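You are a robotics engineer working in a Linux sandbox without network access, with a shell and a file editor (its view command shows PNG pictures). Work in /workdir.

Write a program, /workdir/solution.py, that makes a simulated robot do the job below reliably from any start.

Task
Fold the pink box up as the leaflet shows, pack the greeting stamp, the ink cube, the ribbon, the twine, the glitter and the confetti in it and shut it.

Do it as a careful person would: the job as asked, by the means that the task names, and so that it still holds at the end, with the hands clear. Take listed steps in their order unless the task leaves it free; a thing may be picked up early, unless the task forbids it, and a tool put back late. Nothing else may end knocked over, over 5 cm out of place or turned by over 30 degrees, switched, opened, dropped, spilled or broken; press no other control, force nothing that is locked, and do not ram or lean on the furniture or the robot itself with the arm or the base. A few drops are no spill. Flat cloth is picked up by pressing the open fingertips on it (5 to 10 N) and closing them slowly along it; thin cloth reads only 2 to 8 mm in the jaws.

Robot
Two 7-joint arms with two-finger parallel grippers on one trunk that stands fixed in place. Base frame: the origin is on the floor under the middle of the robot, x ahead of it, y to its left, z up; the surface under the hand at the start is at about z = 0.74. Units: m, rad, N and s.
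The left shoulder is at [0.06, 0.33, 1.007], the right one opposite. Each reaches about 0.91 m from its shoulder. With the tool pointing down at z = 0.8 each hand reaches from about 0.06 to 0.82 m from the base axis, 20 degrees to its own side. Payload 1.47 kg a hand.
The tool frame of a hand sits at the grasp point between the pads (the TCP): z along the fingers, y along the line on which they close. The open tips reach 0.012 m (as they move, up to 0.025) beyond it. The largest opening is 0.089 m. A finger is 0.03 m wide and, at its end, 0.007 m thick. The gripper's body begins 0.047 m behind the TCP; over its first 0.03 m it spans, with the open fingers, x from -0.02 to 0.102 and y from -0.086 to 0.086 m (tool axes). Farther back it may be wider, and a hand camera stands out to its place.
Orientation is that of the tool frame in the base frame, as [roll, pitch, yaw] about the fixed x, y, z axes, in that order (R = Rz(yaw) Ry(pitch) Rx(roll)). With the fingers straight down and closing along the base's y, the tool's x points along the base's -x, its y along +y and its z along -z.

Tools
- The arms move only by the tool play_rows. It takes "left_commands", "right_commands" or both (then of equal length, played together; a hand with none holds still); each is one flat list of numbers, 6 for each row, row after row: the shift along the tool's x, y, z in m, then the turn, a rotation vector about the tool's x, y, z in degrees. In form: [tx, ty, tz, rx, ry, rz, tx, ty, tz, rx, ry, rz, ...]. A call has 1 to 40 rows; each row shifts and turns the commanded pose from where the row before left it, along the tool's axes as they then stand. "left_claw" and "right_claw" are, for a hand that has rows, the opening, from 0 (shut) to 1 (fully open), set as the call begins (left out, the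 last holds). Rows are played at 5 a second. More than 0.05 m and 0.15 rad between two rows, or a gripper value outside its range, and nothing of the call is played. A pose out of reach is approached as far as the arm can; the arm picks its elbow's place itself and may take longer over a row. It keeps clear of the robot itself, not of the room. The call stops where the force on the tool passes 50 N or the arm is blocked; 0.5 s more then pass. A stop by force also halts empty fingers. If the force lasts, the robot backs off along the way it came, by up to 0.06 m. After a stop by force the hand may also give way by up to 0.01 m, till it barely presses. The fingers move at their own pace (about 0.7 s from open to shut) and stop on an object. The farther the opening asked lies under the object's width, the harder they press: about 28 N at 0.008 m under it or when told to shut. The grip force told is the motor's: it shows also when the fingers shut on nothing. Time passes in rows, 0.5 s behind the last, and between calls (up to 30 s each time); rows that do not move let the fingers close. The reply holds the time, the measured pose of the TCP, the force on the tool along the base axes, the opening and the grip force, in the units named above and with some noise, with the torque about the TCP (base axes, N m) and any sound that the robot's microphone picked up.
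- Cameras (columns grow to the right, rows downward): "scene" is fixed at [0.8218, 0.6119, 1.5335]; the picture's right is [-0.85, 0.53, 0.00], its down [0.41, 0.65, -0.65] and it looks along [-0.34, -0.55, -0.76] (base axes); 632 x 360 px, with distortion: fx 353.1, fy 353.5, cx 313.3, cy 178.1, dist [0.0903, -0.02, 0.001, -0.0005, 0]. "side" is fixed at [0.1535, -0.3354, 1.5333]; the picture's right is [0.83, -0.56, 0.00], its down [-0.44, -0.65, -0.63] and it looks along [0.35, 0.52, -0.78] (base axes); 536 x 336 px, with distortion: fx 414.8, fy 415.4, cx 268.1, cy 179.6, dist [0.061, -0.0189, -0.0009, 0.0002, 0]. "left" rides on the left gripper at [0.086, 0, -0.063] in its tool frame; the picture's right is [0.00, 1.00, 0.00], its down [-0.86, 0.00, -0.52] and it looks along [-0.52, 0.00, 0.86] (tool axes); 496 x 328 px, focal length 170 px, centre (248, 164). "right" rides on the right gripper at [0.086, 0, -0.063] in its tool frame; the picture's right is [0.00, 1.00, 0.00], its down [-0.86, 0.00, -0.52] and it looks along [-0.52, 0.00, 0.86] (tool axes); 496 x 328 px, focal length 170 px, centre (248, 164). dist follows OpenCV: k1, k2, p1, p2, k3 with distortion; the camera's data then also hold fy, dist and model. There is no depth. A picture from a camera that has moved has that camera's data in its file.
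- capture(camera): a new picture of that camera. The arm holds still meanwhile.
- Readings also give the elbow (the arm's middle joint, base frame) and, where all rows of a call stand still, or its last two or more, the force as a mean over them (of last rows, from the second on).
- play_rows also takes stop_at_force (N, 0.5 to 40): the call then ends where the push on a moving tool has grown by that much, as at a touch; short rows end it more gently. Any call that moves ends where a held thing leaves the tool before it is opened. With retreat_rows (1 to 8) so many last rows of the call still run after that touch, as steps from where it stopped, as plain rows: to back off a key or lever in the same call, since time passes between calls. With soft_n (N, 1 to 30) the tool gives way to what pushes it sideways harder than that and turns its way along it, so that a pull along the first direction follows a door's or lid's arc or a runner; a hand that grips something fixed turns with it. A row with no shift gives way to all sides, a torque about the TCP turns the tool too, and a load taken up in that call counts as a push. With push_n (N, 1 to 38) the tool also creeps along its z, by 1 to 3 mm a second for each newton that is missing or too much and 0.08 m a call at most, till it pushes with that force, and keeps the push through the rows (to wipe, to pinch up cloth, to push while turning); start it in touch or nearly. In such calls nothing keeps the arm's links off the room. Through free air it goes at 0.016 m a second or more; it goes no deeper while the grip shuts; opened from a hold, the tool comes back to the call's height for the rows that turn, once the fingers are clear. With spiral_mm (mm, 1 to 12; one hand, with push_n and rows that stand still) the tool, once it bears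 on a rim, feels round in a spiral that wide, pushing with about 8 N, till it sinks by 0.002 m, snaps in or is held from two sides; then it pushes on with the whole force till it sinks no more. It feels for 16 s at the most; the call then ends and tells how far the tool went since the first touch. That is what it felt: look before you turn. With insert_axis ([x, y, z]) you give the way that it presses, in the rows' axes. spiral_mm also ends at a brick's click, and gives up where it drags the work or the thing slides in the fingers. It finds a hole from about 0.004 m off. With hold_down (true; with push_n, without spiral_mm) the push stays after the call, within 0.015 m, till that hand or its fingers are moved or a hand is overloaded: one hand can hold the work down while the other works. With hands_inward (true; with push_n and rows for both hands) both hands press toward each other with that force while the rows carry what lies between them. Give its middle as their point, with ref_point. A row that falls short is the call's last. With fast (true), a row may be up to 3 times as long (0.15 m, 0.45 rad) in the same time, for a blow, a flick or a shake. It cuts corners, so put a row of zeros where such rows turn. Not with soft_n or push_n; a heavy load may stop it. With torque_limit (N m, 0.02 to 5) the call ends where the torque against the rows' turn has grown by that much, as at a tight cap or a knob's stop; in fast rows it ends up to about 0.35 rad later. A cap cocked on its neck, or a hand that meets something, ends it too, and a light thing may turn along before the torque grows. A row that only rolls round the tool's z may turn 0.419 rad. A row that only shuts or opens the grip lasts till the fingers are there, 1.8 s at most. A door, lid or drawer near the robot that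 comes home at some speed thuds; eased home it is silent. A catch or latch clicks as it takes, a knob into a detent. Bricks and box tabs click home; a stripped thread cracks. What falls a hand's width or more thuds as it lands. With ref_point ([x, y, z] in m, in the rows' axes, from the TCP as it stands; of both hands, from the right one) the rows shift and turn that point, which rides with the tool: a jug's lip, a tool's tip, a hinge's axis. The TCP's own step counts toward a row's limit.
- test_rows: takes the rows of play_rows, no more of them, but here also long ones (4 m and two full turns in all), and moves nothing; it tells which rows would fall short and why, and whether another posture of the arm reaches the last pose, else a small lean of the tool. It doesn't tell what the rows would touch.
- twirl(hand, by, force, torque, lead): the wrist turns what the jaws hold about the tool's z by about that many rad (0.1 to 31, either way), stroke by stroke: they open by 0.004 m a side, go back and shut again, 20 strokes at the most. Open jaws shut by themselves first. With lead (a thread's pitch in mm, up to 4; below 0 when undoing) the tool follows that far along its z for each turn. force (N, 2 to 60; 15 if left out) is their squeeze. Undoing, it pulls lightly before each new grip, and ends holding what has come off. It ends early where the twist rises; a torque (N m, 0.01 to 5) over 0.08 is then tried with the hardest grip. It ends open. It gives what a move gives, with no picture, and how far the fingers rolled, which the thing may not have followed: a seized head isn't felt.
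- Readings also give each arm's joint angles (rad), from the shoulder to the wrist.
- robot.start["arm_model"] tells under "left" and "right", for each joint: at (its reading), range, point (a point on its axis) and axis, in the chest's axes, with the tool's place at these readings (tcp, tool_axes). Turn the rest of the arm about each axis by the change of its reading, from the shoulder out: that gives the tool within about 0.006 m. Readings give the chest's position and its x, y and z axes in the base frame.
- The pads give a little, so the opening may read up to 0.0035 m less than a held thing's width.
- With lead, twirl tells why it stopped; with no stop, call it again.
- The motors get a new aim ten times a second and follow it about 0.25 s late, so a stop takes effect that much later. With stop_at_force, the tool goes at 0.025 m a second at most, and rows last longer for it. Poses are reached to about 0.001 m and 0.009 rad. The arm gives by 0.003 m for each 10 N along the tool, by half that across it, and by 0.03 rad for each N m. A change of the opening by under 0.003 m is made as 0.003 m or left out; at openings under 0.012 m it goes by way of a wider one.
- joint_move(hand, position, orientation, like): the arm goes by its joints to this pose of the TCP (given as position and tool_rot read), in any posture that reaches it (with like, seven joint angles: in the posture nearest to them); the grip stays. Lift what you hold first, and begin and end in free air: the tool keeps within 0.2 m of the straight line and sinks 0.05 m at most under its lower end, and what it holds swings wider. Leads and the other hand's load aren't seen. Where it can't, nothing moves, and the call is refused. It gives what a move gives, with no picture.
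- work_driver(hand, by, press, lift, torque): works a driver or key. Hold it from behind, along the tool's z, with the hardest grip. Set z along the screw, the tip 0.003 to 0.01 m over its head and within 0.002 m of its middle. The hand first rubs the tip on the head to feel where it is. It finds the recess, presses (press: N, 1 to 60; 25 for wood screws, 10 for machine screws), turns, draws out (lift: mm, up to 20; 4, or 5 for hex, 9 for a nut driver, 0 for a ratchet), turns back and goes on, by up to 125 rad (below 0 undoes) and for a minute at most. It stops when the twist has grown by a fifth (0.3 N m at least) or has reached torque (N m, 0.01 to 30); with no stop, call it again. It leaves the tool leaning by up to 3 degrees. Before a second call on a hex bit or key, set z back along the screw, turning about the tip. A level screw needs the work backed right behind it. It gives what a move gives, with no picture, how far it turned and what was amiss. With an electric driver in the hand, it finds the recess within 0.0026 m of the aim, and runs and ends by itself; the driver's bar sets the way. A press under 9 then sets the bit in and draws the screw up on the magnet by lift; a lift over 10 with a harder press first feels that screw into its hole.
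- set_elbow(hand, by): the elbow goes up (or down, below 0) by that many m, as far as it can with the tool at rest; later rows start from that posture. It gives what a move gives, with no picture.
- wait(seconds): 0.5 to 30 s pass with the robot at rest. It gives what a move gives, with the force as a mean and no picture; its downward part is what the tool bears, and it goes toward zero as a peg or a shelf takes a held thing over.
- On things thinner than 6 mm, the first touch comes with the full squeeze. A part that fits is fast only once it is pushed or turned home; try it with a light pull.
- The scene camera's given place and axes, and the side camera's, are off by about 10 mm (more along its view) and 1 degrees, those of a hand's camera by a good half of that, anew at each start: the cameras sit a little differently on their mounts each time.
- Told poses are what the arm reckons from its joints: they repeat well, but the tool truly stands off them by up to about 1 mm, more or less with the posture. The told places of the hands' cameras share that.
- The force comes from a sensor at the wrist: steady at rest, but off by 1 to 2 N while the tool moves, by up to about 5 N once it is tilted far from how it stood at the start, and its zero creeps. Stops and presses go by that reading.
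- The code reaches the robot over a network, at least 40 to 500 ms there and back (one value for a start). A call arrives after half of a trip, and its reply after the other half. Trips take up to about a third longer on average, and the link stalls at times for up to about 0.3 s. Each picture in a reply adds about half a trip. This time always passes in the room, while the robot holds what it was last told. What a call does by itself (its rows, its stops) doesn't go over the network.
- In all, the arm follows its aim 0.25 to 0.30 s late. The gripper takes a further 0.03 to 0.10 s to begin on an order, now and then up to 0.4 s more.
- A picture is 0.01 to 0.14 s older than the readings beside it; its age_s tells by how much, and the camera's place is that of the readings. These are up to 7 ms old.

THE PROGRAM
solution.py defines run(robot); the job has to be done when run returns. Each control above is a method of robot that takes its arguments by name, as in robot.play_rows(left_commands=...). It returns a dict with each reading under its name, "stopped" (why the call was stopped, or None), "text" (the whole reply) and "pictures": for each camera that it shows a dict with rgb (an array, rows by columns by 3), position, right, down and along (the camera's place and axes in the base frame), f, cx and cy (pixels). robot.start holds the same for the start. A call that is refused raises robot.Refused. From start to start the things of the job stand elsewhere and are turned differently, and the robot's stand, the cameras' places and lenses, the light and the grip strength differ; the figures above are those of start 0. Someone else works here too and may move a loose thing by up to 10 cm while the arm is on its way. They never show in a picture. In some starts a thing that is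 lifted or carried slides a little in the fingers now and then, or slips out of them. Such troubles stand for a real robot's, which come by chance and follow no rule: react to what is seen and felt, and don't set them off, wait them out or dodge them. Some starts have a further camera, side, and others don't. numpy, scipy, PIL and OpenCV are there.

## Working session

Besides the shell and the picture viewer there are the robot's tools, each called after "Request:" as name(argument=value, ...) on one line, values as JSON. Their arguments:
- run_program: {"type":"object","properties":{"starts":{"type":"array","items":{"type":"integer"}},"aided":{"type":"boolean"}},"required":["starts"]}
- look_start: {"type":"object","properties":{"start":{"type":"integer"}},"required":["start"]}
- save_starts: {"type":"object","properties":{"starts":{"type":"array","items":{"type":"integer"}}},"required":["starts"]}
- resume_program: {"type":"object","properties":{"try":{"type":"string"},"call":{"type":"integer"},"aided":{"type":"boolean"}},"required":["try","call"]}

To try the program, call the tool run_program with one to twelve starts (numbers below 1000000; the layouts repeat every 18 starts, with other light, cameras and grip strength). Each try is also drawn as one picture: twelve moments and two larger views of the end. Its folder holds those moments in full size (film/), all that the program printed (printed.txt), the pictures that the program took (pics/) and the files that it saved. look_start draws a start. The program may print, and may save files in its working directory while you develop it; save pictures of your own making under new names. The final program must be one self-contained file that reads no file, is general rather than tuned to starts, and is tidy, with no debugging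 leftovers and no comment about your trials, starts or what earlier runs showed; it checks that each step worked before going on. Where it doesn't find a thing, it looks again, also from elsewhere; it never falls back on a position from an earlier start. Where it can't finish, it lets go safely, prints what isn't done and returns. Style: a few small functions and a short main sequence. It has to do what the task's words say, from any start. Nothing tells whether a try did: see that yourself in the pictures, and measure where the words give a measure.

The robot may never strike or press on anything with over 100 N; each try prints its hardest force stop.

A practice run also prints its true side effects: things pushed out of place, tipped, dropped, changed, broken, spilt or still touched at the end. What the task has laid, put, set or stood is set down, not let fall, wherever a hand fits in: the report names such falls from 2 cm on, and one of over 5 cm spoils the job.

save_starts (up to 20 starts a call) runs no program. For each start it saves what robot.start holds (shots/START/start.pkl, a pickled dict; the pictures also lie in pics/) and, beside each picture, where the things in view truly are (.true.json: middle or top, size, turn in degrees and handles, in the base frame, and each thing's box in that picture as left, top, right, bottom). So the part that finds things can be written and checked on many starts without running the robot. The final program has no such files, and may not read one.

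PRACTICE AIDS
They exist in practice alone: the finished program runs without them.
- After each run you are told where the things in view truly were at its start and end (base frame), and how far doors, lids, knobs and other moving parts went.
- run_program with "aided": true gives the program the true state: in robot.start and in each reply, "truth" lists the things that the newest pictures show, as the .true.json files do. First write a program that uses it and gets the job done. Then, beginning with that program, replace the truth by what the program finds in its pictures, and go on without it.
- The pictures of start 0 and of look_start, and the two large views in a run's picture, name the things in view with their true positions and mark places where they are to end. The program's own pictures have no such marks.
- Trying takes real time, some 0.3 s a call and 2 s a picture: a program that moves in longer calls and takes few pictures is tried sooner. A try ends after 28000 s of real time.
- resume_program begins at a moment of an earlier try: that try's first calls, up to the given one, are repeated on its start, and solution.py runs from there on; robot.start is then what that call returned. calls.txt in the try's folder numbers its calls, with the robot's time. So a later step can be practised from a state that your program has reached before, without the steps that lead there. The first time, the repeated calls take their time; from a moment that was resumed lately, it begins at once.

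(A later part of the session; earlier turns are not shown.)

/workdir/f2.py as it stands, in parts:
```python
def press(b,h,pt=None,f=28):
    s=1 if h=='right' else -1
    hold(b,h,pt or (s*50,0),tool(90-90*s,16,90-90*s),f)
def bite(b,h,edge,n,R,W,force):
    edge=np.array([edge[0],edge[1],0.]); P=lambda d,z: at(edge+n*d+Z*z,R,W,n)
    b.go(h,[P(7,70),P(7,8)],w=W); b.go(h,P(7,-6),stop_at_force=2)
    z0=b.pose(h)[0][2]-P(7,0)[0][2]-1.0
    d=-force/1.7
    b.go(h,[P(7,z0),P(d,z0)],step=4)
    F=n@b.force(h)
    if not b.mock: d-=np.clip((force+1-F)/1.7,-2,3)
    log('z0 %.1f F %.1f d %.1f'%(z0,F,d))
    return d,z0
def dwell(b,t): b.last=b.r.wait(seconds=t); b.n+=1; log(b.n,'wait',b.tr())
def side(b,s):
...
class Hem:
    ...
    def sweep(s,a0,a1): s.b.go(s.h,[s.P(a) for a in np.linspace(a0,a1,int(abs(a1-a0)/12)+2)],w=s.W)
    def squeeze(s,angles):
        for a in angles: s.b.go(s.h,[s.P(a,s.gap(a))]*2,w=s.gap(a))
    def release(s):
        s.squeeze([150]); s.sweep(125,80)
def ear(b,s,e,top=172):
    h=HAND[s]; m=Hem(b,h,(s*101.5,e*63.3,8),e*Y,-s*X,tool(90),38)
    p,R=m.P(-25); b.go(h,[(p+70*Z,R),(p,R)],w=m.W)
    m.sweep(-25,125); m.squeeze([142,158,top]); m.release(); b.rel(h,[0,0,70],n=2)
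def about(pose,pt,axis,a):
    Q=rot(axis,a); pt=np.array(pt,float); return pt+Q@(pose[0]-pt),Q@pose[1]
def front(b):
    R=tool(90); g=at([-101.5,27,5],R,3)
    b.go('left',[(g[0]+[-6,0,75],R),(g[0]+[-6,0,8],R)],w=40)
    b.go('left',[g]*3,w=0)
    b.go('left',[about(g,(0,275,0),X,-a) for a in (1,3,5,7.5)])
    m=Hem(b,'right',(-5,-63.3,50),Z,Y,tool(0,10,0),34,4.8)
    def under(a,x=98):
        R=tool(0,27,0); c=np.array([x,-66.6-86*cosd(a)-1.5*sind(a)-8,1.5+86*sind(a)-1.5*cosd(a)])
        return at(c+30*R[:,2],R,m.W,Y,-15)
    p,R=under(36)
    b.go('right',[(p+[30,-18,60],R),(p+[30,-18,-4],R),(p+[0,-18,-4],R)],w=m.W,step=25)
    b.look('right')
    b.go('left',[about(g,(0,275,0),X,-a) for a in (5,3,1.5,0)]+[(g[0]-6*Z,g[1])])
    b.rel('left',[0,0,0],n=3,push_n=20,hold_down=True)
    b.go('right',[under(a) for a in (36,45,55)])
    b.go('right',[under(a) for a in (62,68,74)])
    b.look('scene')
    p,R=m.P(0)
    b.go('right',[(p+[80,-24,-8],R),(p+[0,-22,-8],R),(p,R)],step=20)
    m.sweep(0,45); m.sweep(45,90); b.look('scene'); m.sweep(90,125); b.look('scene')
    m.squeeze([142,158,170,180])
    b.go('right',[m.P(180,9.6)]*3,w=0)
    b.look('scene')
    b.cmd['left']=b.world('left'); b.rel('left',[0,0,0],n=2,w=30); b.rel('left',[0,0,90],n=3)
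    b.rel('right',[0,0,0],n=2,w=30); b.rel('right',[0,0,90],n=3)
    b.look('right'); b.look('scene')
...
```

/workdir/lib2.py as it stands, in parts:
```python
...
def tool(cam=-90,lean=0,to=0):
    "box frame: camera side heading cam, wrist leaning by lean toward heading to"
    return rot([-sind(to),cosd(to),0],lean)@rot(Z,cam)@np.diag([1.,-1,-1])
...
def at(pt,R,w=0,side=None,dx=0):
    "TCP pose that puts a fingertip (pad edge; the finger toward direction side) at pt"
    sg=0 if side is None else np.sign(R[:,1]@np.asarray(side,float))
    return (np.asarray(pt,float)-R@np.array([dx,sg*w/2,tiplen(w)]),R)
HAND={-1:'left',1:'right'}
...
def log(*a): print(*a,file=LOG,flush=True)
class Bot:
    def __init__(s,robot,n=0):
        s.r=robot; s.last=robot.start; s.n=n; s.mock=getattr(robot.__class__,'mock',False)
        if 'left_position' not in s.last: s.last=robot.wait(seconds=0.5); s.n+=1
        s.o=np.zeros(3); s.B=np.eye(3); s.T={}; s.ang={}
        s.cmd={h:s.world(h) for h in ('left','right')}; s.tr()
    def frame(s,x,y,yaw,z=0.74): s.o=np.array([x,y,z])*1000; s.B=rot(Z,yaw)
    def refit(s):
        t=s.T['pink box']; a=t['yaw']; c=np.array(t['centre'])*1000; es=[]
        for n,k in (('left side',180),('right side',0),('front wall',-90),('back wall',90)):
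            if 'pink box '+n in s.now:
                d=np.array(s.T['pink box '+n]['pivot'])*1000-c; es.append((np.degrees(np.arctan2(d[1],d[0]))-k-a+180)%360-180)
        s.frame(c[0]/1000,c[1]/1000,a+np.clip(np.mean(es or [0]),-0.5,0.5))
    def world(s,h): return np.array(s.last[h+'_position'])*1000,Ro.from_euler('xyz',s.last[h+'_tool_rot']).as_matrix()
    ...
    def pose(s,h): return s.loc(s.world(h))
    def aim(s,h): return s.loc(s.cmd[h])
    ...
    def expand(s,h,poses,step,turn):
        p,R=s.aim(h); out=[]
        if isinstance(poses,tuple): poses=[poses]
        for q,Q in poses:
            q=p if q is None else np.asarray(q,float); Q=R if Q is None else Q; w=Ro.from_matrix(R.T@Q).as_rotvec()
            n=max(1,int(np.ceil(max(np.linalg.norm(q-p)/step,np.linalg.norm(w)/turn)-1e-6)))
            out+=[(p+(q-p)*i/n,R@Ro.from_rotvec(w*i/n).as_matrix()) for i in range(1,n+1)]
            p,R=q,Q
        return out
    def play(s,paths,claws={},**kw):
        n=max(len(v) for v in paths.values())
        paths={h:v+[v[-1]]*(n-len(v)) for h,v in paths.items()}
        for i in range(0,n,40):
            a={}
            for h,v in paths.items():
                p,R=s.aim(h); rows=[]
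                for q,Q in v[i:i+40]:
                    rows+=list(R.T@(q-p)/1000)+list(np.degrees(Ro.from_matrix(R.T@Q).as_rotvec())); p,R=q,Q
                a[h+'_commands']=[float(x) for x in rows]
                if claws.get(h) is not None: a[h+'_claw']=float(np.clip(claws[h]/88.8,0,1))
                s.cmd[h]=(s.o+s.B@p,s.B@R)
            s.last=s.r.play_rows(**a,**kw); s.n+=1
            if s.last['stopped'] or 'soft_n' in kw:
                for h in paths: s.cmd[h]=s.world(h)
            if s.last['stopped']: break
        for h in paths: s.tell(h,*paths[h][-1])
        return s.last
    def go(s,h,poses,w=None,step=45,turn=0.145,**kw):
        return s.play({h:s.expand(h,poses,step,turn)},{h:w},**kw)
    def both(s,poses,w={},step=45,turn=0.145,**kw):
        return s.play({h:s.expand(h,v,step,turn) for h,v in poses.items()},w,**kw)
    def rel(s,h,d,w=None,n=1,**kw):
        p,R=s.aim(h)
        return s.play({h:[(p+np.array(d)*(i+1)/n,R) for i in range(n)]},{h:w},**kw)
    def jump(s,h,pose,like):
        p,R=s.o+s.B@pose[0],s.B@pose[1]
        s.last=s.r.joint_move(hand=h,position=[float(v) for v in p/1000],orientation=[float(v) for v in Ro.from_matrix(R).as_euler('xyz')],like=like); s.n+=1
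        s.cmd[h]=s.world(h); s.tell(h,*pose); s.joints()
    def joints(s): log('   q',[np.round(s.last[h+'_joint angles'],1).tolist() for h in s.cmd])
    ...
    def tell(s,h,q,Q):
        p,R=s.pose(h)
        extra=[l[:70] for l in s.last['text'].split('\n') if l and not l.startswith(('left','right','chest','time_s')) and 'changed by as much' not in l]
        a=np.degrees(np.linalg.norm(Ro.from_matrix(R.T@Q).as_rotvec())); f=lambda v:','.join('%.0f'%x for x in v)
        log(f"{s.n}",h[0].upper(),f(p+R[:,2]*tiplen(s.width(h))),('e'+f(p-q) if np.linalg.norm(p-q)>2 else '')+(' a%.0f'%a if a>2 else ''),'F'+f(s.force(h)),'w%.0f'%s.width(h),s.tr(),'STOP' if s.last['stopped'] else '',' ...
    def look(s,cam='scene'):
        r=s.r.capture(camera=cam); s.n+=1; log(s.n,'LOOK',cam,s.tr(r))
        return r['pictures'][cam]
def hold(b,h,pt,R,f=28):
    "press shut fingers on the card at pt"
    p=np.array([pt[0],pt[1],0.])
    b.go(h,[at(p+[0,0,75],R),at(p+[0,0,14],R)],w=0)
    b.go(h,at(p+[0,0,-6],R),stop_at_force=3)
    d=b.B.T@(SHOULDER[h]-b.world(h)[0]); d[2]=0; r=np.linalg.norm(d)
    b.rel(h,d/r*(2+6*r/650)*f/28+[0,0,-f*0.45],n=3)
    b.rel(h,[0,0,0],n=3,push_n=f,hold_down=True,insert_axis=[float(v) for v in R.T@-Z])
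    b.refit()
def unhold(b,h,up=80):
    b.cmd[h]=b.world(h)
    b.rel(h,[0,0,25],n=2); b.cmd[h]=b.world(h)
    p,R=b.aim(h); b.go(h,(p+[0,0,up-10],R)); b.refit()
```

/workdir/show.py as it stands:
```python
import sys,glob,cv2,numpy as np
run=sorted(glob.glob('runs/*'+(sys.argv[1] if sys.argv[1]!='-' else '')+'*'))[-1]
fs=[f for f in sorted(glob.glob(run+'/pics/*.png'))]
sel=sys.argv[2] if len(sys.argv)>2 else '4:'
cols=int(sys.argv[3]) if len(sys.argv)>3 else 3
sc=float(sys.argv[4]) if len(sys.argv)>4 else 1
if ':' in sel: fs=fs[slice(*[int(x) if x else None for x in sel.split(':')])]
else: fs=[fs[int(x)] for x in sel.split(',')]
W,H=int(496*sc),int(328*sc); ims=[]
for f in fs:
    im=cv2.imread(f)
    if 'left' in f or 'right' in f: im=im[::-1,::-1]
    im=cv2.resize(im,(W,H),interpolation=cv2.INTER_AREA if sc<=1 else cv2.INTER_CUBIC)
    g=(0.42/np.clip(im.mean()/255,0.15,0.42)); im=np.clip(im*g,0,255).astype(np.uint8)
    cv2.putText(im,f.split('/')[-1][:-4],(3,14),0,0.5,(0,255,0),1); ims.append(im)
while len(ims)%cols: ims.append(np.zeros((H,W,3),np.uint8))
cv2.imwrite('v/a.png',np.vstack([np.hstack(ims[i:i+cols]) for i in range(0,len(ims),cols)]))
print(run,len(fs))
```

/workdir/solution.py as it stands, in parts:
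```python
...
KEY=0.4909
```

View /workdir/v/a.png

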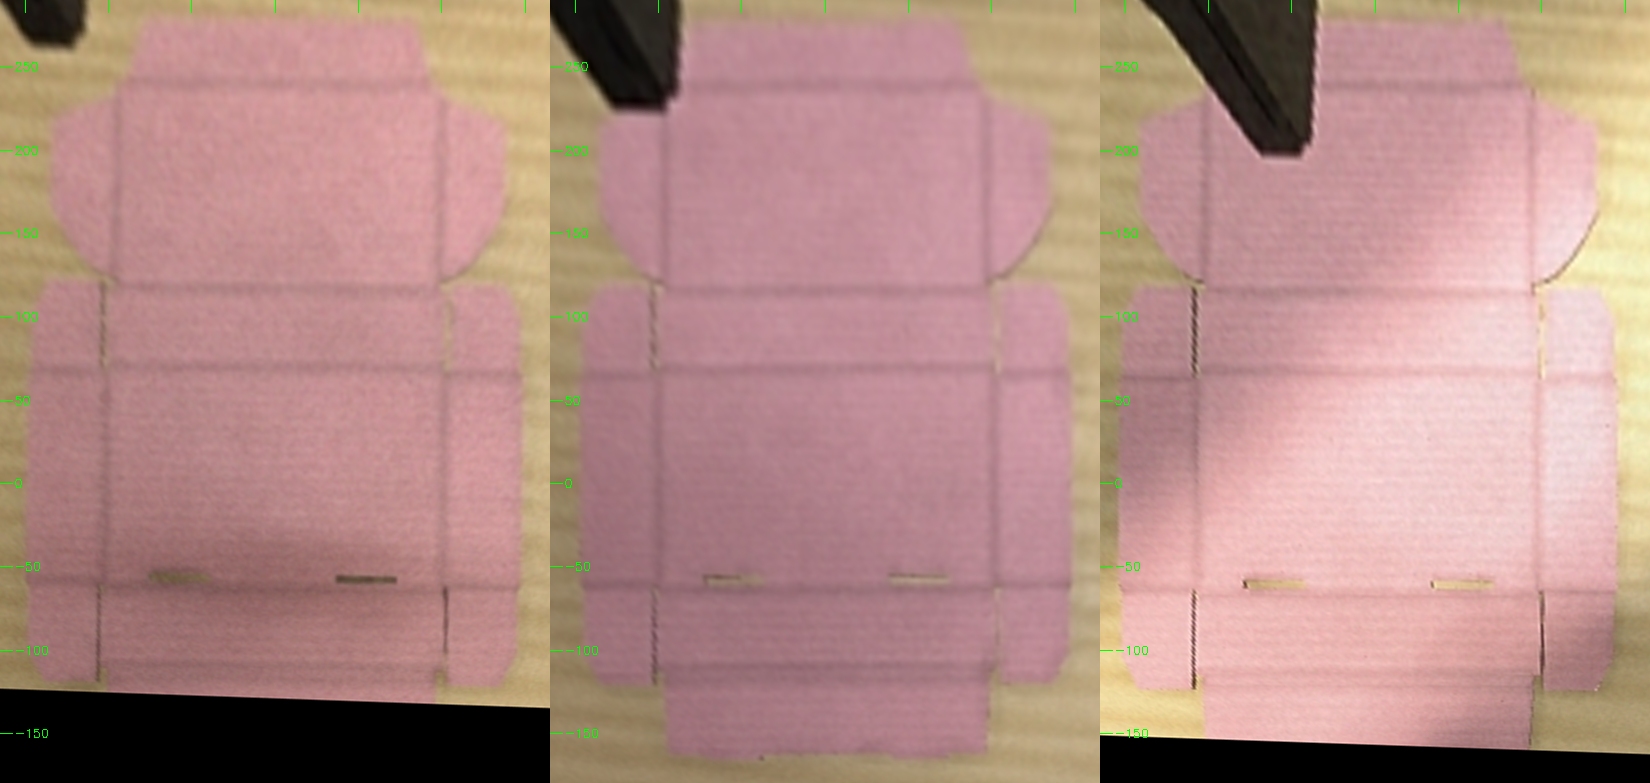

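```bash
cd /workdir
python3 - <<'E'
s=open('lib2.py').read()
s=s.replace("""extra=[l[:70] for l in s.last['text'].split('\\n') if l and not l.startswith(('left','right','chest','time_s')) and 'changed by as much' not in l]""",
"""extra=[l[:150] for l in s.last['text'].split('\\n') if l and not l.startswith(('left_','right_','chest','time_s','stops so far')) and 'changed by as much' not in l]""")
s=s.replace("""        for h in paths: s.tell(h,*paths[h][-1])
        return s.last""","""        for h in paths: s.tell(h,*paths[h][-1])
        for h in paths:
            if np.linalg.norm(s.pose(h)[0]-s.aim(h)[0])>22 or 'passed its limit' in str(s.last['stopped']):
                s.joints(); s.look('scene'); s.look(h); raise Abort()
        return s.last""")
s=s.replace("class Bot:","class Abort(Exception): pass\nclass Bot:")
open('lib2.py','w').write(s)
s=open('f2.py').read()
i=s.index("    b.look('scene')\n    b.cmd['left']=b.world('left'); b.rel('left',[0,0,0],n=2,w=30)")
s=s[:i]+'''    b.cmd['left']=b.world('left'); b.rel('left',[0,0,0],n=2,w=30); b.cmd['left']=b.world('left'); b.rel('left',[0,0,90],n=3)
    b.look('left')
def back(b):
    b.refit(); g=b.aim('right'); EDGE=(0,-68,0); H=(0,66.6,1.5)
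    up=at([-77,66.6,1.5+190-66.6],tool(0,72,180),3)
    lid=lambda beta,pitch,d=0: about(about((up[0]-d*up[1][:,2],up[1]),H,X,beta-90),EDGE,X,pitch)
    p,R=lid(0,30,90)
    b.go('left',[(np.array([-220,100,170.]),tool(0,40,180)),(p,R)],w=50)
    b.go('right',[about(g,EDGE,X,a) for a in (10,20,30)])
    b.look('left')
    b.go('left',lid(0,30)); b.go('left',[lid(0,30)]*3,w=0)
    t=np.linspace(0,1,13)[1:]
    b.play({'left':[lid(90*k,30-30*k) for k in t],'right':[about(g,EDGE,X,30-30*k) for k in t]})
    b.look('scene')
    b.rel('right',[0,0,0],n=2,w=30); b.go('right',[(g[0]+[0,0,70],g[1]),at([20,-30,250],tool(0,10,0))])
    m=Hem(b,'right',(10,66.6,171.5),Z,-Y,tool(0,10,0),28)
    p,R=m.P(-35); b.go('right',[(p+[0,0,45],R),(p,R)],w=m.W)
    m.sweep(-35,60); m.sweep(60,125); m.squeeze([142,158,174]); dwell(b,2); m.release(); b.rel('right',[0,0,50],n=2)
    b.look('scene')
    b.go('right',[at([50,-40,230],tool(0,16,0))],w=0)
    press(b,'right',(50,-25))
    b.go('left',[up]*2,w=50); b.go('left',lid(90,0,85))
    wing(b,-1)
    unhold(b,'right'); b.look('scene')
    b.go('left',[at([-150,-25,150],tool(0,30,180)),at([-150,-25,150],tool(90,16,180)),at([-50,-25,120],tool(180,16,180))],w=0)
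def wing(b,s):
    h=HAND[s]; m=Hem(b,h,(s*97.5,66.6,86),s*X,-Y,tool(90+90*s,72,90-90*s),24)
    p,R=m.P(0); b.go(h,[(p+[s*60,95,0],R),(p+[0,95,-4],R)],w=m.W)
    b.go(h,[(p+[0,30,0],R),(p+[0,8,0],R)],step=15)
    m.sweep(-10,30); m.sweep(30,60); m.sweep(60,125); m.squeeze([142,158,172]); dwell(b,2); m.release(); b.rel(h,[s*60,0,10],n=2)
def wing2(b):
    b.go('right',[at([170,-25,150],tool(90,16,0)),at([190,60,150],tool(180,40,0))])
    press(b,'left',(-50,-25)); wing(b,1); unhold(b,'left'); b.look('scene')
def main(b):
    b.refit()
    b.jump('left',at([-120,0,200],tool(180)),[-0.8,-0.4,0.7,2.3,0.3,1.1,1.4])
    b.jump('right',at([160,0,200],tool(90)),[-0.3,0.7,1.0,1.8,-0.6,1.2,1.0])
    press(b,'left'); side(b,1); ear(b,1,1); ear(b,1,-1)
    unhold(b,'left')
    b.both({'left':at([-125,0,110],tool(90)),'right':at([60,0,110],tool(0,16,0))})
    press(b,'right'); side(b,-1); ear(b,-1,1); ear(b,-1,-1)
    unhold(b,'right'); b.joints()
    b.go('right',at([110,-140,110],tool(0,27,0)))
    front(b); b.joints()
    b.go('left',[at([-170,27,130],tool(90)),at([-190,60,150],tool(0,10,180))])
    back(b); wing2(b)
'''
open('f2.py','w').write(s)
E
cat > d1.py <<'E'
def carry(b,A,B,n,target):
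    "A: left contact, B: right contact, n: from B to A (box frame); target (dx,dy,dyaw) about (0,45)"
    b.refit(); n=np.array(n,float); cam=np.degrees(np.arctan2(n[1],n[0]))-90; R=tool(cam)
    C={'left':(np.array([*A,0.]),n),'right':(np.array([*B,0.]),-n)}
    P=lambda h,d,z: at(C[h][0]+C[h][1]*(d+7)+Z*z,R,0)
    b.both({h:[P(h,10,70),P(h,10,8)] for h in C},w={h:0 for h in C})
    z={}
    for h in C:
        b.go(h,P(h,10,-6),stop_at_force=2); z[h]=b.pose(h)[0][2]-P(h,10,0)[0][2]-0.7
    b.both({h:[P(h,10,z[h]),P(h,-2.5,z[h])] for h in C},step=5)
    k=int(max(abs(target[2])/4,np.hypot(*target[:2])/15))+1
    def mv(p,t): q=about(p,(0,45,0),Z,target[2]*t); return q[0]+np.array([target[0],target[1],0])*t,q[1]
    b.play({h:[mv(P(h,-2.5,z[h]),(i+1)/k) for i in range(k)] for h in C})
    b.both({h:[mv(P(h,10,z[h]+2),1),mv(P(h,10,70),1)] for h in C})
    log('want',mv((np.zeros(3),R),1)[0],target[2]); b.joints()
def main2(b):
    b.refit()
    b.jump('left',at([-160,0,150],tool(90)),[-0.5,-0.3,0.4,2.2,0.1,1.1,0])
    b.jump('right',at([160,0,150],tool(90)),[-0.3,0.7,1.0,1.8,-0.6,1.2,1.0])
    carry(b,(-149,0),(149,0),-X,(-90,-20,45))
    b.refit()
    b.both({'left':at([0,290,90],tool(0)),'right':at([0,-180,90],tool(0))})
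    carry(b,(0,275),(0,-165),Y,(0,0,85))
def run(robot):
    b=Bot(robot)
    try: (main if abs(robot.start['left_position'][0]-KEY)<1e-3 else main2)(b)
    except Abort: log('ABORT')
E
(cat lib2.py f2.py d1.py; echo KEY=0.4909) > solution.py; python3 mock.py 22; grep " q " log.txt; python3 mock.py 40
```

```text
   joint_move left [-0.8 -0.3  0.8  2.3  0.3  1.1  1.4] err 0
   joint_move right [-0.2  0.5  1.2  1.7 -0.5  1.3  1. ] err 0
   !! call 75: hands 13 ik 0 bodyz 103 
   !! call 77: hands 13 ik 0 bodyz 82 
   !! call 79: hands 13 ik 0 bodyz 81 
   !! call 80: hands 13 ik 0 bodyz 75 
   !! call 81: hands 13 ik 0 bodyz 72 
   !! call 82: hands 14 ik 0 bodyz 70 
   !! call 83: hands 14 ik 0 bodyz 71 
   !! call 84: hands 14 ik 0 bodyz 55 
   !! call 85: hands 14 ik 0 bodyz 85 
   !! call 97: hands 80 ik 17 bodyz 241 [('right', [0.8, 1.1, -0.3, 0.5, 0.4, 1.5, 2.2])]
   !! call 98: hands 75 ik 6 bodyz 235 [('right', [0.9, 0.8, -0.1, 0.9, 0.2, 1.3, 2.3])]
sim time 238.3499999999974 calls 150
   q [[-0.8, -0.3, 0.8, 2.3, 0.3, 1.1, 1.4], [-1.3, -0.6, 1.0, 2.1, 0.5, 1.4, 2.6]]
   q [[-0.8, -0.3, 0.8, 2.3, 0.3, 1.1, 1.4], [-0.2, 0.5, 1.2, 1.7, -0.5, 1.3, 1.0]]
   q [[-0.7, -0.5, 0.9, 2.7, 0.5, 0.8, -0.2], [0.3, 0.5, 0.5, 1.8, -0.1, 0.7, 2.4]]
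   q [[-1.1, 0.1, 1.2, 2.4, -0.1, 0.8, 0.2], [1.0, 0.7, -0.1, 1.7, 0.2, 0.7, 2.3]]
   joint_move left [-0.5 -0.2  0.4  2.4  0.1  0.9 -0.1] err 0
   joint_move right [-0.2  0.6  1.1  1.8 -0.6  1.2  1.1] err 0
sim time 32.949999999999946 calls 15
```

```bash
cd /workdir && python3 - <<'E'
s=open('f2.py').read()
i=s.index("def back(b):"); j=s.index("def wing(b,s)"); k=s.index("def wing2(b)"); l=s.index("def main(b)")
s=s[:i]+'''def back(b):
    b.refit(); EDGE=(0,-68,0); H=(0,66.6,1.5)
    g=at([0,-63.3,14],tool(180),9)
    b.go('left',[(g[0]+70*Z,g[1]),g],w=35); b.go('left',[g]*3,w=0)
    tray=lambda pose,k: (lambda q:(q[0]+50*k*Z,q[1]))(about(pose,EDGE,X,18*k))
    up=at([77,66.6,1.5+190-66.6],tool(180,72,0),3)
    lid=lambda beta,k,d=0: tray(about((up[0]-d*up[1][:,2],up[1]),H,X,beta-90),k)
    b.go('right',[at([200,60,150],tool(90,20,0)),lid(0,1,90)],w=50)
    b.go('left',[tray(g,k) for k in (.3,.6,1)])
    b.look('right')
    b.go('right',lid(0,1)); b.go('right',[lid(0,1)]*3,w=0)
    t=np.linspace(0,1,13)[1:]
    b.play({'right':[lid(90*k,1-k) for k in t],'left':[tray(g,1-k) for k in t]})
    b.look('scene'); b.joints()
    b.rel('left',[0,0,0],n=2,w=30); b.go('left',[(g[0]+[0,0,70],g[1]),at([-20,-30,250],tool(180,10,180))])
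    m=Hem(b,'left',(-5,66.6,171.5),Z,-Y,tool(180,10,180),28)
    p,R=m.P(-35); b.go('left',[(p+[0,0,45],R),(p,R)],w=m.W)
    m.sweep(-35,60); m.sweep(60,125); m.squeeze([142,158,174]); dwell(b,2); m.release(); b.rel('left',[0,0,50],n=2)
    b.look('scene')
    b.go('left',[at([-50,-60,230],tool(180,16,180))],w=0)
    press(b,'left',(-50,-25))
    b.go('right',[up]*2,w=50); b.go('right',lid(90,0,85))
    wing(b,1)
    unhold(b,'left'); b.look('scene')
'''+s[j:k]+'''def wing2(b):
    b.both({'right':[at([170,-25,150],tool(180,30,0)),at([150,-25,150],tool(90,16,0)),at([50,-25,120],tool(0,16,0))],
            'left':[at([-170,-25,150],tool(90,16,180)),at([-190,60,150],tool(0,40,180))]})
    press(b,'right',(50,-25)); wing(b,-1); unhold(b,'right'); b.look('scene')
'''+s[l:]
s=s.replace("""    b.go('left',[at([-170,27,130],tool(90)),at([-190,60,150],tool(0,10,180))])
""","""    b.rel('right',[0,0,0],n=2,w=30); b.rel('right',[0,0,90],n=3); b.look('right')
    b.go('right',at([170,-30,150],tool(45,10,0)))
""")
open('f2.py','w').write(s)
E
(cat lib2.py f2.py d1.py; echo KEY=0.4909) > solution.py; python3 mock.py 22; grep " q " log.txt
```

```text
   joint_move left [-0.8 -0.3  0.8  2.3  0.3  1.1  1.4] err 0
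   joint_move right [-0.2  0.5  1.2  1.7 -0.5  1.3  1. ] err 0
   !! call 75: hands 13 ik 0 bodyz 103 
   !! call 77: hands 13 ik 0 bodyz 82 
   !! call 79: hands 13 ik 0 bodyz 81 
   !! call 80: hands 13 ik 0 bodyz 75 
   !! call 81: hands 13 ik 0 bodyz 72 
   !! call 82: hands 14 ik 0 bodyz 70 
   !! call 83: hands 14 ik 0 bodyz 71 
   !! call 84: hands 14 ik 0 bodyz 55 
   !! call 85: hands 14 ik 0 bodyz 85 
   !! call 88: hands 14 ik 0 bodyz 101 
sim time 238.7999999999975 calls 154
   q [[-0.8, -0.3, 0.8, 2.3, 0.3, 1.1, 1.4], [-1.3, -0.6, 1.0, 2.1, 0.5, 1.4, 2.6]]
   q [[-0.8, -0.3, 0.8, 2.3, 0.3, 1.1, 1.4], [-0.2, 0.5, 1.2, 1.7, -0.5, 1.3, 1.0]]
   q [[-0.7, -0.5, 0.9, 2.7, 0.5, 0.8, -0.2], [0.3, 0.5, 0.5, 1.8, -0.1, 0.7, 2.4]]
   q [[-1.1, 0.1, 1.2, 2.4, -0.1, 0.8, 0.2], [1.0, 0.7, -0.1, 1.7, 0.2, 0.7, 2.3]]
   q [[-1.3, -0.3, 1.8, 2.6, 0.6, 0.6, 1.6], [0.1, 0.6, 0.4, 1.9, 1.6, 0.9, -2.4]]
```

Request:
run_program(starts=[22,40], aided=true)

```text
start 22: the program ran to its end; ended at 121 s after 62 calls; force stops 0; side effects: none; picture: runs/014_start22/film.png
truly, at the start (base frame, m): pink box middle [0.463, 0.192, 0.741], turned -88.0 degrees; greeting stamp middle [0.481, -0.356, 0.757], turned 9.0 degrees; pink box inside top [0.465, 0.192, 0.743], turned -88.0 degrees; ink cube middle [0.571, -0.346, 0.757], turned -5.0 degrees; ribbon middle [0.472, -0.178, 0.757], turned -6.0 degrees; twine middle [0.564, -0.173, 0.757], turned 12.0 degrees; glitter middle [0.474, -0.268, 0.757], turned 10.0 degrees; confetti middle [0.566, -0.263, 0.757], turned -4.0 degrees; pink box right side middle [0.468, 0.067, 0.741], turned to 0.0 degrees (shut 90.0, open 0.0); pink box right back ear middle [0.557, 0.07, 0.741], turned to 0.0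 degrees (shut 90.0, open 0.0); pink box back wall middle [0.554, 0.195, 0.741], turned to -0.0 degrees (shut 90.0, open 0.0); pink box right front ear middle [0.375, 0.064, 0.741], turned to -0.0 degrees (shut 90.0, open 0.0); pink box front wall middle [0.373, 0.189, 0.741], turned to -0.0 degrees (shut 90.0, open 0.0); pink box right lid wing middle [0.645, 0.084, 0.741], turned to 0.0 degrees (shut 90.0, open 0.0); pink box wall top middle [0.346, 0.188, 0.741], turned to -0.0 degrees (shut 90.0, open 0.0); pink box lid middle [0.639, 0.198, 0.741], turned to -0.0 degrees (shut 90.0, open 0.0)
truly, at the end (base frame, m): pink box middle [0.458, 0.193, 0.741], turned -85.0 degrees; greeting stamp middle [0.481, -0.356, 0.757], turned 9.0 degrees; pink box inside top [0.46, 0.193, 0.743], turned -85.0 degrees; ink cube middle [0.571, -0.346, 0.757], turned -5.0 degrees; ribbon middle [0.472, -0.178, 0.757], turned -6.0 degrees; twine middle [0.564, -0.173, 0.757], turned 12.0 degrees; glitter middle [0.474, -0.268, 0.757], turned 10.0 degrees; confetti middle [0.566, -0.263, 0.757], turned -4.0 degrees; pink box right side middle [0.469, 0.086, 0.764], turned to 74.7 degrees (shut 90.0, open 0.0); pink box right front ear middle [0.404, 0.108, 0.772], turned to 91.8 degrees (shut 90.0, open 0.0); pink box right back ear middle [0.528, 0.117, 0.771], turned to 92.0 degrees (shut 90.0, open 0.0); pink box left front ear middle [0.39, 0.267, 0.772], turned to 94.1 degrees (shut 90.0, open 0.0); pink box left side middle [0.448, 0.301, 0.764], turned to 73.4 degrees (shut 90.0, open 0.0); pink box front wall middle [0.369, 0.184, 0.742], turned to 0.0 degrees (shut 90.0, open 0.0); pink box back wall middle [0.548, 0.201, 0.742], turned to 0.0 degrees (shut 90.0, open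 0.0); pink box wall top middle [0.342, 0.182, 0.742], turned to -0.0 degrees (shut 90.0, open 0.0)
truly, parts that move: pink box right side turns from 90 (shut) to 0 (open) degrees: 0 at the start, 0 to 133.5 on the way, 74.7 at the end; pink box right back ear turns from 90 (shut) to 0 (open) degrees: 0 at the start, -0.1 to 172 on the way, 92 at the end; pink box back wall turns from 90 (shut) to 0 (open) degrees: -0 at the start, -0 to 0.2 on the way, 0 at the end; pink box right front ear turns from 90 (shut) to 0 (open) degrees: -0 at the start, -0 to 172 on the way, 91.8 at the end; pink box front wall turns from 90 (shut) to 0 (open) degrees: -0 at the start, -0 to -0 on the way, 0 at the end; pink box right lid wing turns from 90 (shut) to 0 (open) degrees: 0 at the start, 0 to 0 on the way, -0 at the end; pink box wall top turns from 90 (shut) to 0 (open) degrees: -0 at the start, -0 to -0 on the way, -0 at the end; pink box lid turns from 90 (shut) to 0 (open) degrees: -0 at the start, -0 to -0 on the way, -0 at the end

start 40: the program ran to its end; ended at 13 s after 6 calls; force stops 1, the hardest at 50 N; side effects: none; picture: runs/014_start40/film.png
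truly, at the start (base frame, m): pink box middle [0.463, 0.192, 0.741], turned -88.0 degrees; greeting stamp middle [0.482, -0.355, 0.757], turned 9.0 degrees; pink box inside top [0.465, 0.192, 0.743], turned -88.0 degrees; ink cube middle [0.571, -0.346, 0.757], turned -5.0 degrees; ribbon middle [0.472, -0.178, 0.757], turned -6.0 degrees; twine middle [0.564, -0.173, 0.757], turned 12.0 degrees; glitter middle [0.474, -0.268, 0.757], turned 10.0 degrees; confetti middle [0.566, -0.263, 0.757], turned -4.0 degrees; pink box right side middle [0.468, 0.067, 0.741], turned to 0.0 degrees (shut 90.0, open 0.0); pink box right front ear middle [0.375, 0.064, 0.741], turned to -0.0 degrees (shut 90.0, open 0.0); pink box right back ear middle [0.557, 0.07, 0.741], turned to 0.0 degrees (shut 90.0, open 0.0); pink box front wall middle [0.373, 0.189, 0.741], turned to -0.0 degrees (shut 90.0, open 0.0); pink box back wall middle [0.554, 0.195, 0.741], turned to -0.0 degrees (shut 90.0, open 0.0); pink box wall top middle [0.346, 0.188, 0.741], turned to -0.0 degrees (shut 90.0, open 0.0); pink box right lid wing middle [0.645, 0.084, 0.741], turned to 0.0 degrees (shut 90.0, open 0.0); pink box inner wall middle [0.32, 0.187, 0.741], turned to -0.0 degrees (shut 90.0, open 0.0)
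truly, at the end (base frame, m): pink box middle [0.463, 0.192, 0.741], turned -88.0 degrees; greeting stamp middle [0.482, -0.355, 0.757], turned 9.0 degrees; pink box inside top [0.465, 0.192, 0.743], turned -88.0 degrees; ink cube middle [0.571, -0.346, 0.757], turned -5.0 degrees; ribbon middle [0.472, -0.178, 0.757], turned -6.0 degrees; twine middle [0.564, -0.173, 0.757], turned 12.0 degrees; glitter middle [0.474, -0.268, 0.757], turned 10.0 degrees; confetti middle [0.566, -0.263, 0.757], turned -4.0 degrees; pink box left side middle [0.459, 0.317, 0.741], turned to 0.0 degrees (shut 90.0, open 0.0); pink box right side middle [0.468, 0.067, 0.741], turned to 0.0 degrees (shut 90.0, open 0.0); pink box left back ear middle [0.548, 0.32, 0.741], turned to 0.0 degrees (shut 90.0, open 0.0); pink box left front ear middle [0.366, 0.314, 0.741], turned to -0.0 degrees (shut 90.0, open 0.0); pink box right front ear middle [0.375, 0.064, 0.741], turned to -0.0 degrees (shut 90.0, open 0.0); pink box right back ear middle [0.557, 0.07, 0.741], turned to 0.0 degrees (shut 90.0, open 0.0); pink box left lid wing middle [0.637, 0.313, 0.741], turned to 0.0 degrees (shut 90.0, open 0.0); pink box front wall middle [0.373, 0.189, 0.741], turned to -0.0 degrees (shut 90.0, open 0.0)
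truly, parts that move: pink box right side turns from 90 (shut) to 0 (open) degrees: 0 at the start, 0 to 0 on the way, 0 at the end; pink box right front ear turns from 90 (shut) to 0 (open) degrees: -0 at the start, -0 to -0 on the way, -0 at the end; pink box right back ear turns from 90 (shut) to 0 (open) degrees: 0 at the start, 0 to 0 on the way, 0 at the end; pink box front wall turns from 90 (shut) to 0 (open) degrees: -0 at the start, -0 to -0 on the way, -0 at the end; pink box back wall turns from 90 (shut) to 0 (open) degrees: -0 at the start, -0 to -0 on the way, -0 at the end; pink box wall top turns from 90 (shut) to 0 (open) degrees: -0 at the start, -0 to -0 on the way, -0 at the end; pink box right lid wing turns from 90 (shut) to 0 (open) degrees: 0 at the start, 0 to 0 on the way, 0 at the end; pink box inner wall turns from 90 (shut) to 0 (open) degrees: -0 at the start, -0 to -0 on the way, -0 at the end
```

```bash
cd /workdir; cat $(ls -d runs/*start22|tail -1)/log.txt | sed 's/\[0 0 1|-88 \]//; s/  */ /g'; cat $(ls -d runs/*start40|tail -1)/log.txt;  python3 show.py start22 0: 3 1
```

```text
1 L -120,-0,212 F0,0,-0 w89 
 q [[-0.8, -0.3, 0.7, 2.3, 0.2, 1.1, 1.4], [-1.3, -0.6, 1.0, 2.1, 0.5, 1.4, 2.6]]
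2 R 160,0,212 F0,0,-0 w89 
 q [[-0.8, -0.3, 0.7, 2.3, 0.2, 1.1, 1.4], [-0.2, 0.5, 1.1, 1.7, -0.5, 1.3, 1.0]]
3 L -50,-1,14 F0,0,0 w0 left joints allow a turn about the tool's z of: [5.585, -1.745]
4 L -50,-0,7 e0,-0,13 F-0,0,1 w0 STOP left joints allow a turn about the tool's z of: [5.585, -1.745]
5 L -50,-0,6 e1,5,12 F4,-1,26 w0 left joints allow a turn about the tool's z of: [5.585, -1.745]
6 L -50,-0,6 e1,5,12 F3,-2,29 w0 left joints allow a turn about the tool's z of: [5.585, -1.745]
7 R 124,-0,11 F-0,0,0 w62 right joints allow a turn about the tool's z of: [2.967, -4.363]
8 R 125,-1,3 e0,-1,7 F0,0,-0 w62 STOP right joints allow a turn about the tool's z of: [2.967, -4.363]
9 R 116,1,2 e4,1,-0 F9,-3,4 w64 [0 1 1|-88 ] right joints allow a turn about the tool's z of: [2.967, -4.363]
z0 0.0 F 9.1 d -9.3
10 R 94,2,41 e4,2,2 F9,-1,7 w64 [-2 1 1|-88 ] rs=55 right joints allow a turn about the tool's z of: [2.793, -4.363]
11 R 42,1,32 F3,-0,1 w63 [-2 1 1|-88 ] rs=133 right joints allow a turn about the tool's z of: [2.618, -4.363]
12 wait [-2 1 1|-88 ] rs=134
13 R 104,1,82 F0,-0,-0 w62 [-2 1 1|-88 ] rs=74 right joints allow a turn about the tool's z of: [2.269, -4.363]
14 R 150,113,7 F0,-0,0 w49 [-2 1 1|-88 ] rbe=1 rs=74 right joints allow a turn about the tool's z of: [2.793, -4.189]
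15 R 94,59,8 F-1,0,0 w50 [-2 1 1|-88 ] rbe=127 rs=80 right joints allow a turn about the tool's z of: [2.793, -4.363]
16 R 90,51,7 F0,1,-0 w27 [-2 1 1|-88 ] rbe=145 rs=86 right joints allow a turn about the tool's z of: [2.793, -4.363]
17 R 94,45,7 F-0,0,0 w17 [-2 1 1|-88 ] rbe=160 rs=87 right joints allow a turn about the tool's z of: [2.793, -4.363]
18 R 98,44,8 e-1,3,-0 F-2,3,0 w9 [-2 1 1|-88 ] rbe=172 rs=88 right joints allow a turn about the tool's z of: [2.793, -4.363]
19 R 92,48,8 F1,0,-1 w22 [-2 1 1|-88 ] rbe=152 rs=87 right joints allow a turn about the tool's z of: [2.793, -4.363]
20 R 96,88,8 F0,0,0 w49 [-2 1 1|-88 ] rbe=92 rs=75 right joints allow a turn about the tool's z of: [2.618, -4.189]
21 R 96,88,77 F-0,0,0 w49 [-2 1 1|-88 ] rbe=92 rs=75 right joints allow a turn about the tool's z of: [2.269, -4.189]
22 R 151,-110,8 e0,2,0 F0,-0,-0 w49 [-2 1 1|-88 ] rfe=1 rs=75 right joints allow a turn about the tool's z of: [2.967, -4.712]
23 R 94,-55,8 e-0,2,-0 F-1,-0,0 w49 [-2 1 1|-88 ] rfe=126 rs=80 right joints allow a turn about the tool's z of: [2.793, -4.538]
24 R 90,-47,8 F0,-1,-1 w26 [-2 1 1|-88 ] rbe=92 rfe=143 rs=87 right joints allow a turn about the tool's z of: [2.793, -4.538]
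25 R 94,-42,8 F0,0,0 w16 [-2 1 1|-88 ] rbe=92 rfe=160 rs=88 right joints allow a turn about the tool's z of: [2.793, -4.538]
26 R 98,-41,7 F-2,-2,0 w8 [-2 1 1|-88 ] rbe=92 rfe=172 rs=89 right joints allow a turn about the tool's z of: [2.793, -4.538]
27 R 92,-45,8 F0,0,-0 w22 [-2 1 1|-88 ] rbe=92 rfe=151 rs=87 right joints allow a turn about the tool's z of: [2.793, -4.538]
28 R 96,-85,8 F0,0,0 w49 [-2 1 1|-88 ] rfe=92 rs=75 right joints allow a turn about the tool's z of: [2.793, -4.712]
29 R 95,-86,78 F-0,-0,0 w49 [-2 1 1|-88 ] rfe=92 rs=75 right joints allow a turn about the tool's z of: [2.094, -4.712]
30 L -51,-6,19 e0,-6,-12 F0,0,0 w0 [-2 1 1|-88 ] rfe=92 rs=75 left joints allow a turn about the tool's z of: [5.411, -1.745]
31 L -52,-5,88 F0,1,-0 w0 [-2 1 1|-88 ] rfe=92 rs=75 left joints allow a turn about the tool's z of: [4.363, -1.745]
32 L -125,-0,110 F-0,0,-0 w0 rbe=92 rfe=92 rs=75 left joints allow a turn about the tool's z of: [2.967, -3.665] | right joints allow a turn about the tool's z of: [0.873, -5.934]
32 R 60,2,111 F-0,0,0 w49 rbe=92 rfe=92 rs=75 left joints allow a turn about the tool's z of: [2.967, -3.665] | right joints allow a turn about the tool's z of: [0.873, -5.934]
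33 R 50,1,13 F-0,-0,0 w0 rbe=92 rfe=92 rs=75 right joints allow a turn about the tool's z of: [1.222, -5.934]
34 R 50,1,7 e0,1,13 F0,0,0 w0 [-1 0 1|-88 ] rbe=92 rfe=92 rs=75 STOP right joints allow a turn about the tool's z of: [1.222, -5.934]
35 R 50,1,7 e-5,5,12 F-3,3,13 w0 [-1 0 1|-88 ] rbe=92 rfe=92 rs=75 right joints allow a turn about the tool's z of: [1.396, -5.934]
36 R 50,1,7 e-5,5,12 F4,-3,29 w0 [-1 0 1|-88 ] rbe=92 rfe=92 rs=75 right joints allow a turn about the tool's z of: [1.396, -5.934]
37 L -126,-1,9 F-0,0,-0 w62 rbe=92 rfe=92 rs=75 left joints allow a turn about the tool's z of: [3.84, -3.142]
38 L -126,-1,3 e-1,-1,6 F-0,0,0 w62 rbe=92 rfe=92 rs=75 STOP left joints allow a turn about the tool's z of: [3.84, -3.142]
39 L -116,1,3 e-5,1,1 F-9,0,1 w64 rbe=92 rfe=92 rs=75 left joints allow a turn about the tool's z of: [3.84, -3.142]
z0 -0.7 F 8.6 d -9.6
40 L -95,1,41 e-5,1,3 F-9,-2,7 w64 [1 -0 1|-88 ] ls=56 rbe=92 rfe=92 rs=75 left joints allow a turn about the tool's z of: [3.84, -2.967]
41 L -42,0,34 F-2,0,2 w63 [1 -0 1|-88 ] ls=133 rbe=92 rfe=92 rs=75 left joints allow a turn about the tool's z of: [4.014, -2.793]
42 wait [1 -0 1|-88 ] ls=133 rbe=92 rfe=92 rs=75
43 L -104,0,82 F-0,0,-0 w62 ls=74 rbe=92 rfe=92 rs=75 left joints allow a turn about the tool's z of: [2.967, -2.967]
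44 L -153,119,15 e-3,7,6 F-3,6,6 w51 lbe=-7 ls=56 rbe=92 rfe=92 rs=75 left joints allow a turn about the tool's z of: [3.665, -3.665]
45 L -95,59,8 F-0,1,0 w51 [-2 -5 1|-84 ] lbe=112 ls=84 rbe=92 rfe=92 rs=75 left joints allow a turn about the tool's z of: [3.84, -3.665]
46 L -99,51,8 e-9,1,1 F-10,3,-1 w19 [-2 -5 1|-84 ] lbe=142 ls=93 rbe=92 rfe=92 rs=75 left joints allow a turn about the tool's z of: [3.84, -2.967]
47 L -99,46,9 e-5,2,1 F-7,4,-0 w18 [-2 -6 1|-84 ] lbe=152 ls=94 rbe=92 rfe=92 rs=75 left joints allow a turn about the tool's z of: [3.84, -2.967]
48 L -104,44,10 e-5,3,2 F-7,5,-0 w8 [-1 -6 1|-84 ] lbe=172 ls=93 rbe=92 rfe=92 rs=75 left joints allow a turn about the tool's z of: [3.84, -2.967]
49 L -97,45,8 e-4,-1,0 F-7,-2,2 w22 [-1 -5 1|-84 ] lbe=144 ls=92 rbe=92 rfe=92 rs=75 left joints allow a turn about the tool's z of: [3.84, -2.967]
50 L -96,87,9 F-0,0,0 w49 [-1 -5 1|-84 ] lbe=90 ls=74 rbe=92 rfe=92 rs=75 left joints allow a turn about the tool's z of: [3.84, -3.665]
51 L -96,87,78 F-0,-0,-0 w49 [-1 -5 1|-84 ] lbe=90 ls=74 rbe=92 rfe=92 rs=75 left joints allow a turn about the tool's z of: [3.84, -2.967]
52 L -152,-112,8 F-0,0,1 w49 [-1 -5 1|-84 ] ls=74 rbe=92 rfe=92 rs=75 left joints allow a turn about the tool's z of: [2.967, -3.665]
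53 L -95,-57,8 F-0,-0,-0 w49 [-1 -5 1|-84 ] lbe=90 lfe=134 ls=73 rbe=92 rfe=92 rs=75 left joints allow a turn about the tool's z of: [4.014, -2.793]
54 L -91,-49,9 F-1,-1,-1 w26 [-1 -5 1|-84 ] lbe=90 lfe=150 ls=88 rbe=92 rfe=92 rs=75 left joints allow a turn about the tool's z of: [4.014, -2.793]
55 L -95,-43,9 F-1,-1,-0 w16 [-1 -5 1|-84 ] lbe=90 lfe=163 ls=89 rbe=92 rfe=92 rs=75 left joints allow a turn about the tool's z of: [4.014, -2.793]
56 L -99,-42,8 F0,-4,1 w10 [-1 -4 1|-85 ] lbe=90 lfe=172 ls=89 rbe=92 rfe=92 rs=75 left joints allow a turn about the tool's z of: [4.014, -2.793]
57 L -93,-45,8 F-1,0,0 w22 [-1 -4 1|-85 ] lbe=90 lfe=156 ls=88 rbe=92 rfe=92 rs=75 left joints allow a turn about the tool's z of: [4.014, -2.793]
58 L -97,-85,9 F-0,0,-0 w49 [-1 -4 1|-85 ] lfe=95 ls=74 rbe=92 rfe=92 rs=75 left joints allow a turn about the tool's z of: [3.142, -3.665]
59 L -96,-86,78 F-0,0,-0 w49 [-1 -4 1|-85 ] lfe=94 ls=73 rbe=92 rfe=92 rs=75 left joints allow a turn about the tool's z of: [3.316, -3.665]
60 R 56,-4,11 e7,-3,-21 F-0,-0,0 w0 [2 -6 1|-85 ] lfe=94 ls=73 rbe=92 rfe=92 rs=75 right joints allow a turn about the tool's z of: [1.222, -5.934]
 q [[-0.5, -0.4, 0.6, 2.7, 0.3, 0.7, -0.1], [0.3, 0.7, 0.6, 1.8, -0.3, 0.5, 2.5]]
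61 LOOK scene [2 -6 1|-85 ] lfe=94 ls=73 rbe=92 rfe=92 rs=75
62 LOOK right [2 -6 1|-85 ] lfe=94 ls=73 rbe=92 rfe=92 rs=75
ABORT
1 L -160,-0,162  F-0,0,-0 w89 [0 0 1|-88 ]  
   q [[-0.4, -0.2, 0.3, 2.4, 0.1, 0.9, -0.1], [1.3, -0.8, -0.7, 2.2, -0.5, 1.6, -2.4]]
2 R 160,0,162  F-0,-0,-0 w89 [0 0 1|-88 ]  
   q [[-0.4, -0.2, 0.3, 2.4, 0.1, 0.9, -0.1], [-0.2, 0.5, 1.1, 1.8, -0.5, 1.1, 1.0]]
3 L -166,0,9  F-0,0,0 w0 [0 0 1|-88 ]  left joints allow a turn about the tool's z of: [3.84, -3.142] | right joints allow a turn about the tool's z of: [2.967, -4.363]
3 R 166,-1,8  F-0,-0,0 w0 [0 0 1|-88 ]  left joints allow a turn about the tool's z of: [3.84, -3.142] | right joints allow a turn about the tool's z of: [2.967, -4.363]
4 L -165,-1,0 e1,-0,6 F0,0,0 w0 [0 0 1|-88 ] STOP left joints allow a turn about the tool's z of: [3.84, -3.142] | stopped in row 1 (left hand): the force on the tool passed its limit at 50 N (the readings are from after the stop); the commanded pose is now the mea
   q [[-0.4, 0.2, 0.3, 2.5, -0.1, 0.5, 0.1], [-0.1, 0.7, 0.9, 1.9, -0.7, 0.9, 1.2]]
5 LOOK scene [0 0 1|-88 ]
6 LOOK left [0 0 1|-88 ]
ABORT
runs/014_start22 6
```

```bash
cd /workdir && python3 - <<'E'
s=open('lib2.py').read()
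s=s.replace("""if l and not l.startswith(('left_','right_','chest','time_s','stops so far')) and""","""if l and not l.startswith(('left_','right_','chest','time_s','stops so far')) and 'allow a turn' not in l and""")
s=s.replace("""        p,R=s.aim(h); out=[]
""","""        p,R=s.aim(h); out=[]; v=np.zeros(3)
""")
s=s.replace("""            out+=[(p+(q-p)*i/n""","""            if np.linalg.norm(v)>14 and v@(q-p)<0.7*np.linalg.norm(v)*np.linalg.norm(q-p): out.append((p,R))
            v=(q-p)/n
            out+=[(p+(q-p)*i/n""")
s=s.replace("if np.linalg.norm(s.pose(h)[0]-s.aim(h)[0])>22 or","if np.linalg.norm(s.pose(h)[0]-s.aim(h)[0])>28 or")
s=s.replace("b.go(h,at(p+[0,0,-6],R),stop_at_force=3)","b.go(h,at(p+[0,0,-4],R),stop_at_force=3,step=3)")
s=s.replace("[at(p+[0,0,75],R),at(p+[0,0,14],R)],w=0","[at(p+[0,0,80],R),at(p+[0,0,14],R)],w=0")
open('lib2.py','w').write(s)
s=open('f2.py').read()
s=s.replace("b.go(h,[P(7,70),P(7,8)],w=W); b.go(h,P(7,-6),stop_at_force=2)","b.go(h,[P(7,70),P(7,12),P(7,6)],w=W); b.go(h,P(7,-4),stop_at_force=2,step=2)")
s=s.replace("""p,R=m.P(-25); b.go(h,[(p+70*Z,R),(p,R)],w=m.W)
    m.sweep(-25,125)""","""p,R=m.P(-42); b.go(h,[(p+70*Z,R),(p,R)],w=m.W)
    m.sweep(-42,125)""")
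open('f2.py','w').write(s)
s=open('d1.py').read()
s=s.replace("P(h,10,70),P(h,10,8)]","P(h,10,70),P(h,10,12),P(h,10,6)]").replace("b.go(h,P(h,10,-6),stop_at_force=2)","b.go(h,P(h,10,-4),stop_at_force=2,step=1.5)")
open('d1.py','w').write(s)
E
(cat lib2.py f2.py d1.py; echo KEY=0.4909) > solution.py; python3 mock.py 22 | tail -1
cat > lg.sh <<'E'
#!/bin/bash
# lg.sh START [from-call]
sed 's/\[0 0 1|-8. \]//; s/  */ /g; s/-0\([, ]\)/0\1/g' $(ls -d runs/*start$1|tail -1)/log.txt | awk -v n=${2:-0} '{if($1+0>=n && $1 ~ /^[0-9]+$/) p=1; if(p) print}'
E
chmod +x lg.sh
```

```text
sim time 245.5999999999973 calls 154
```

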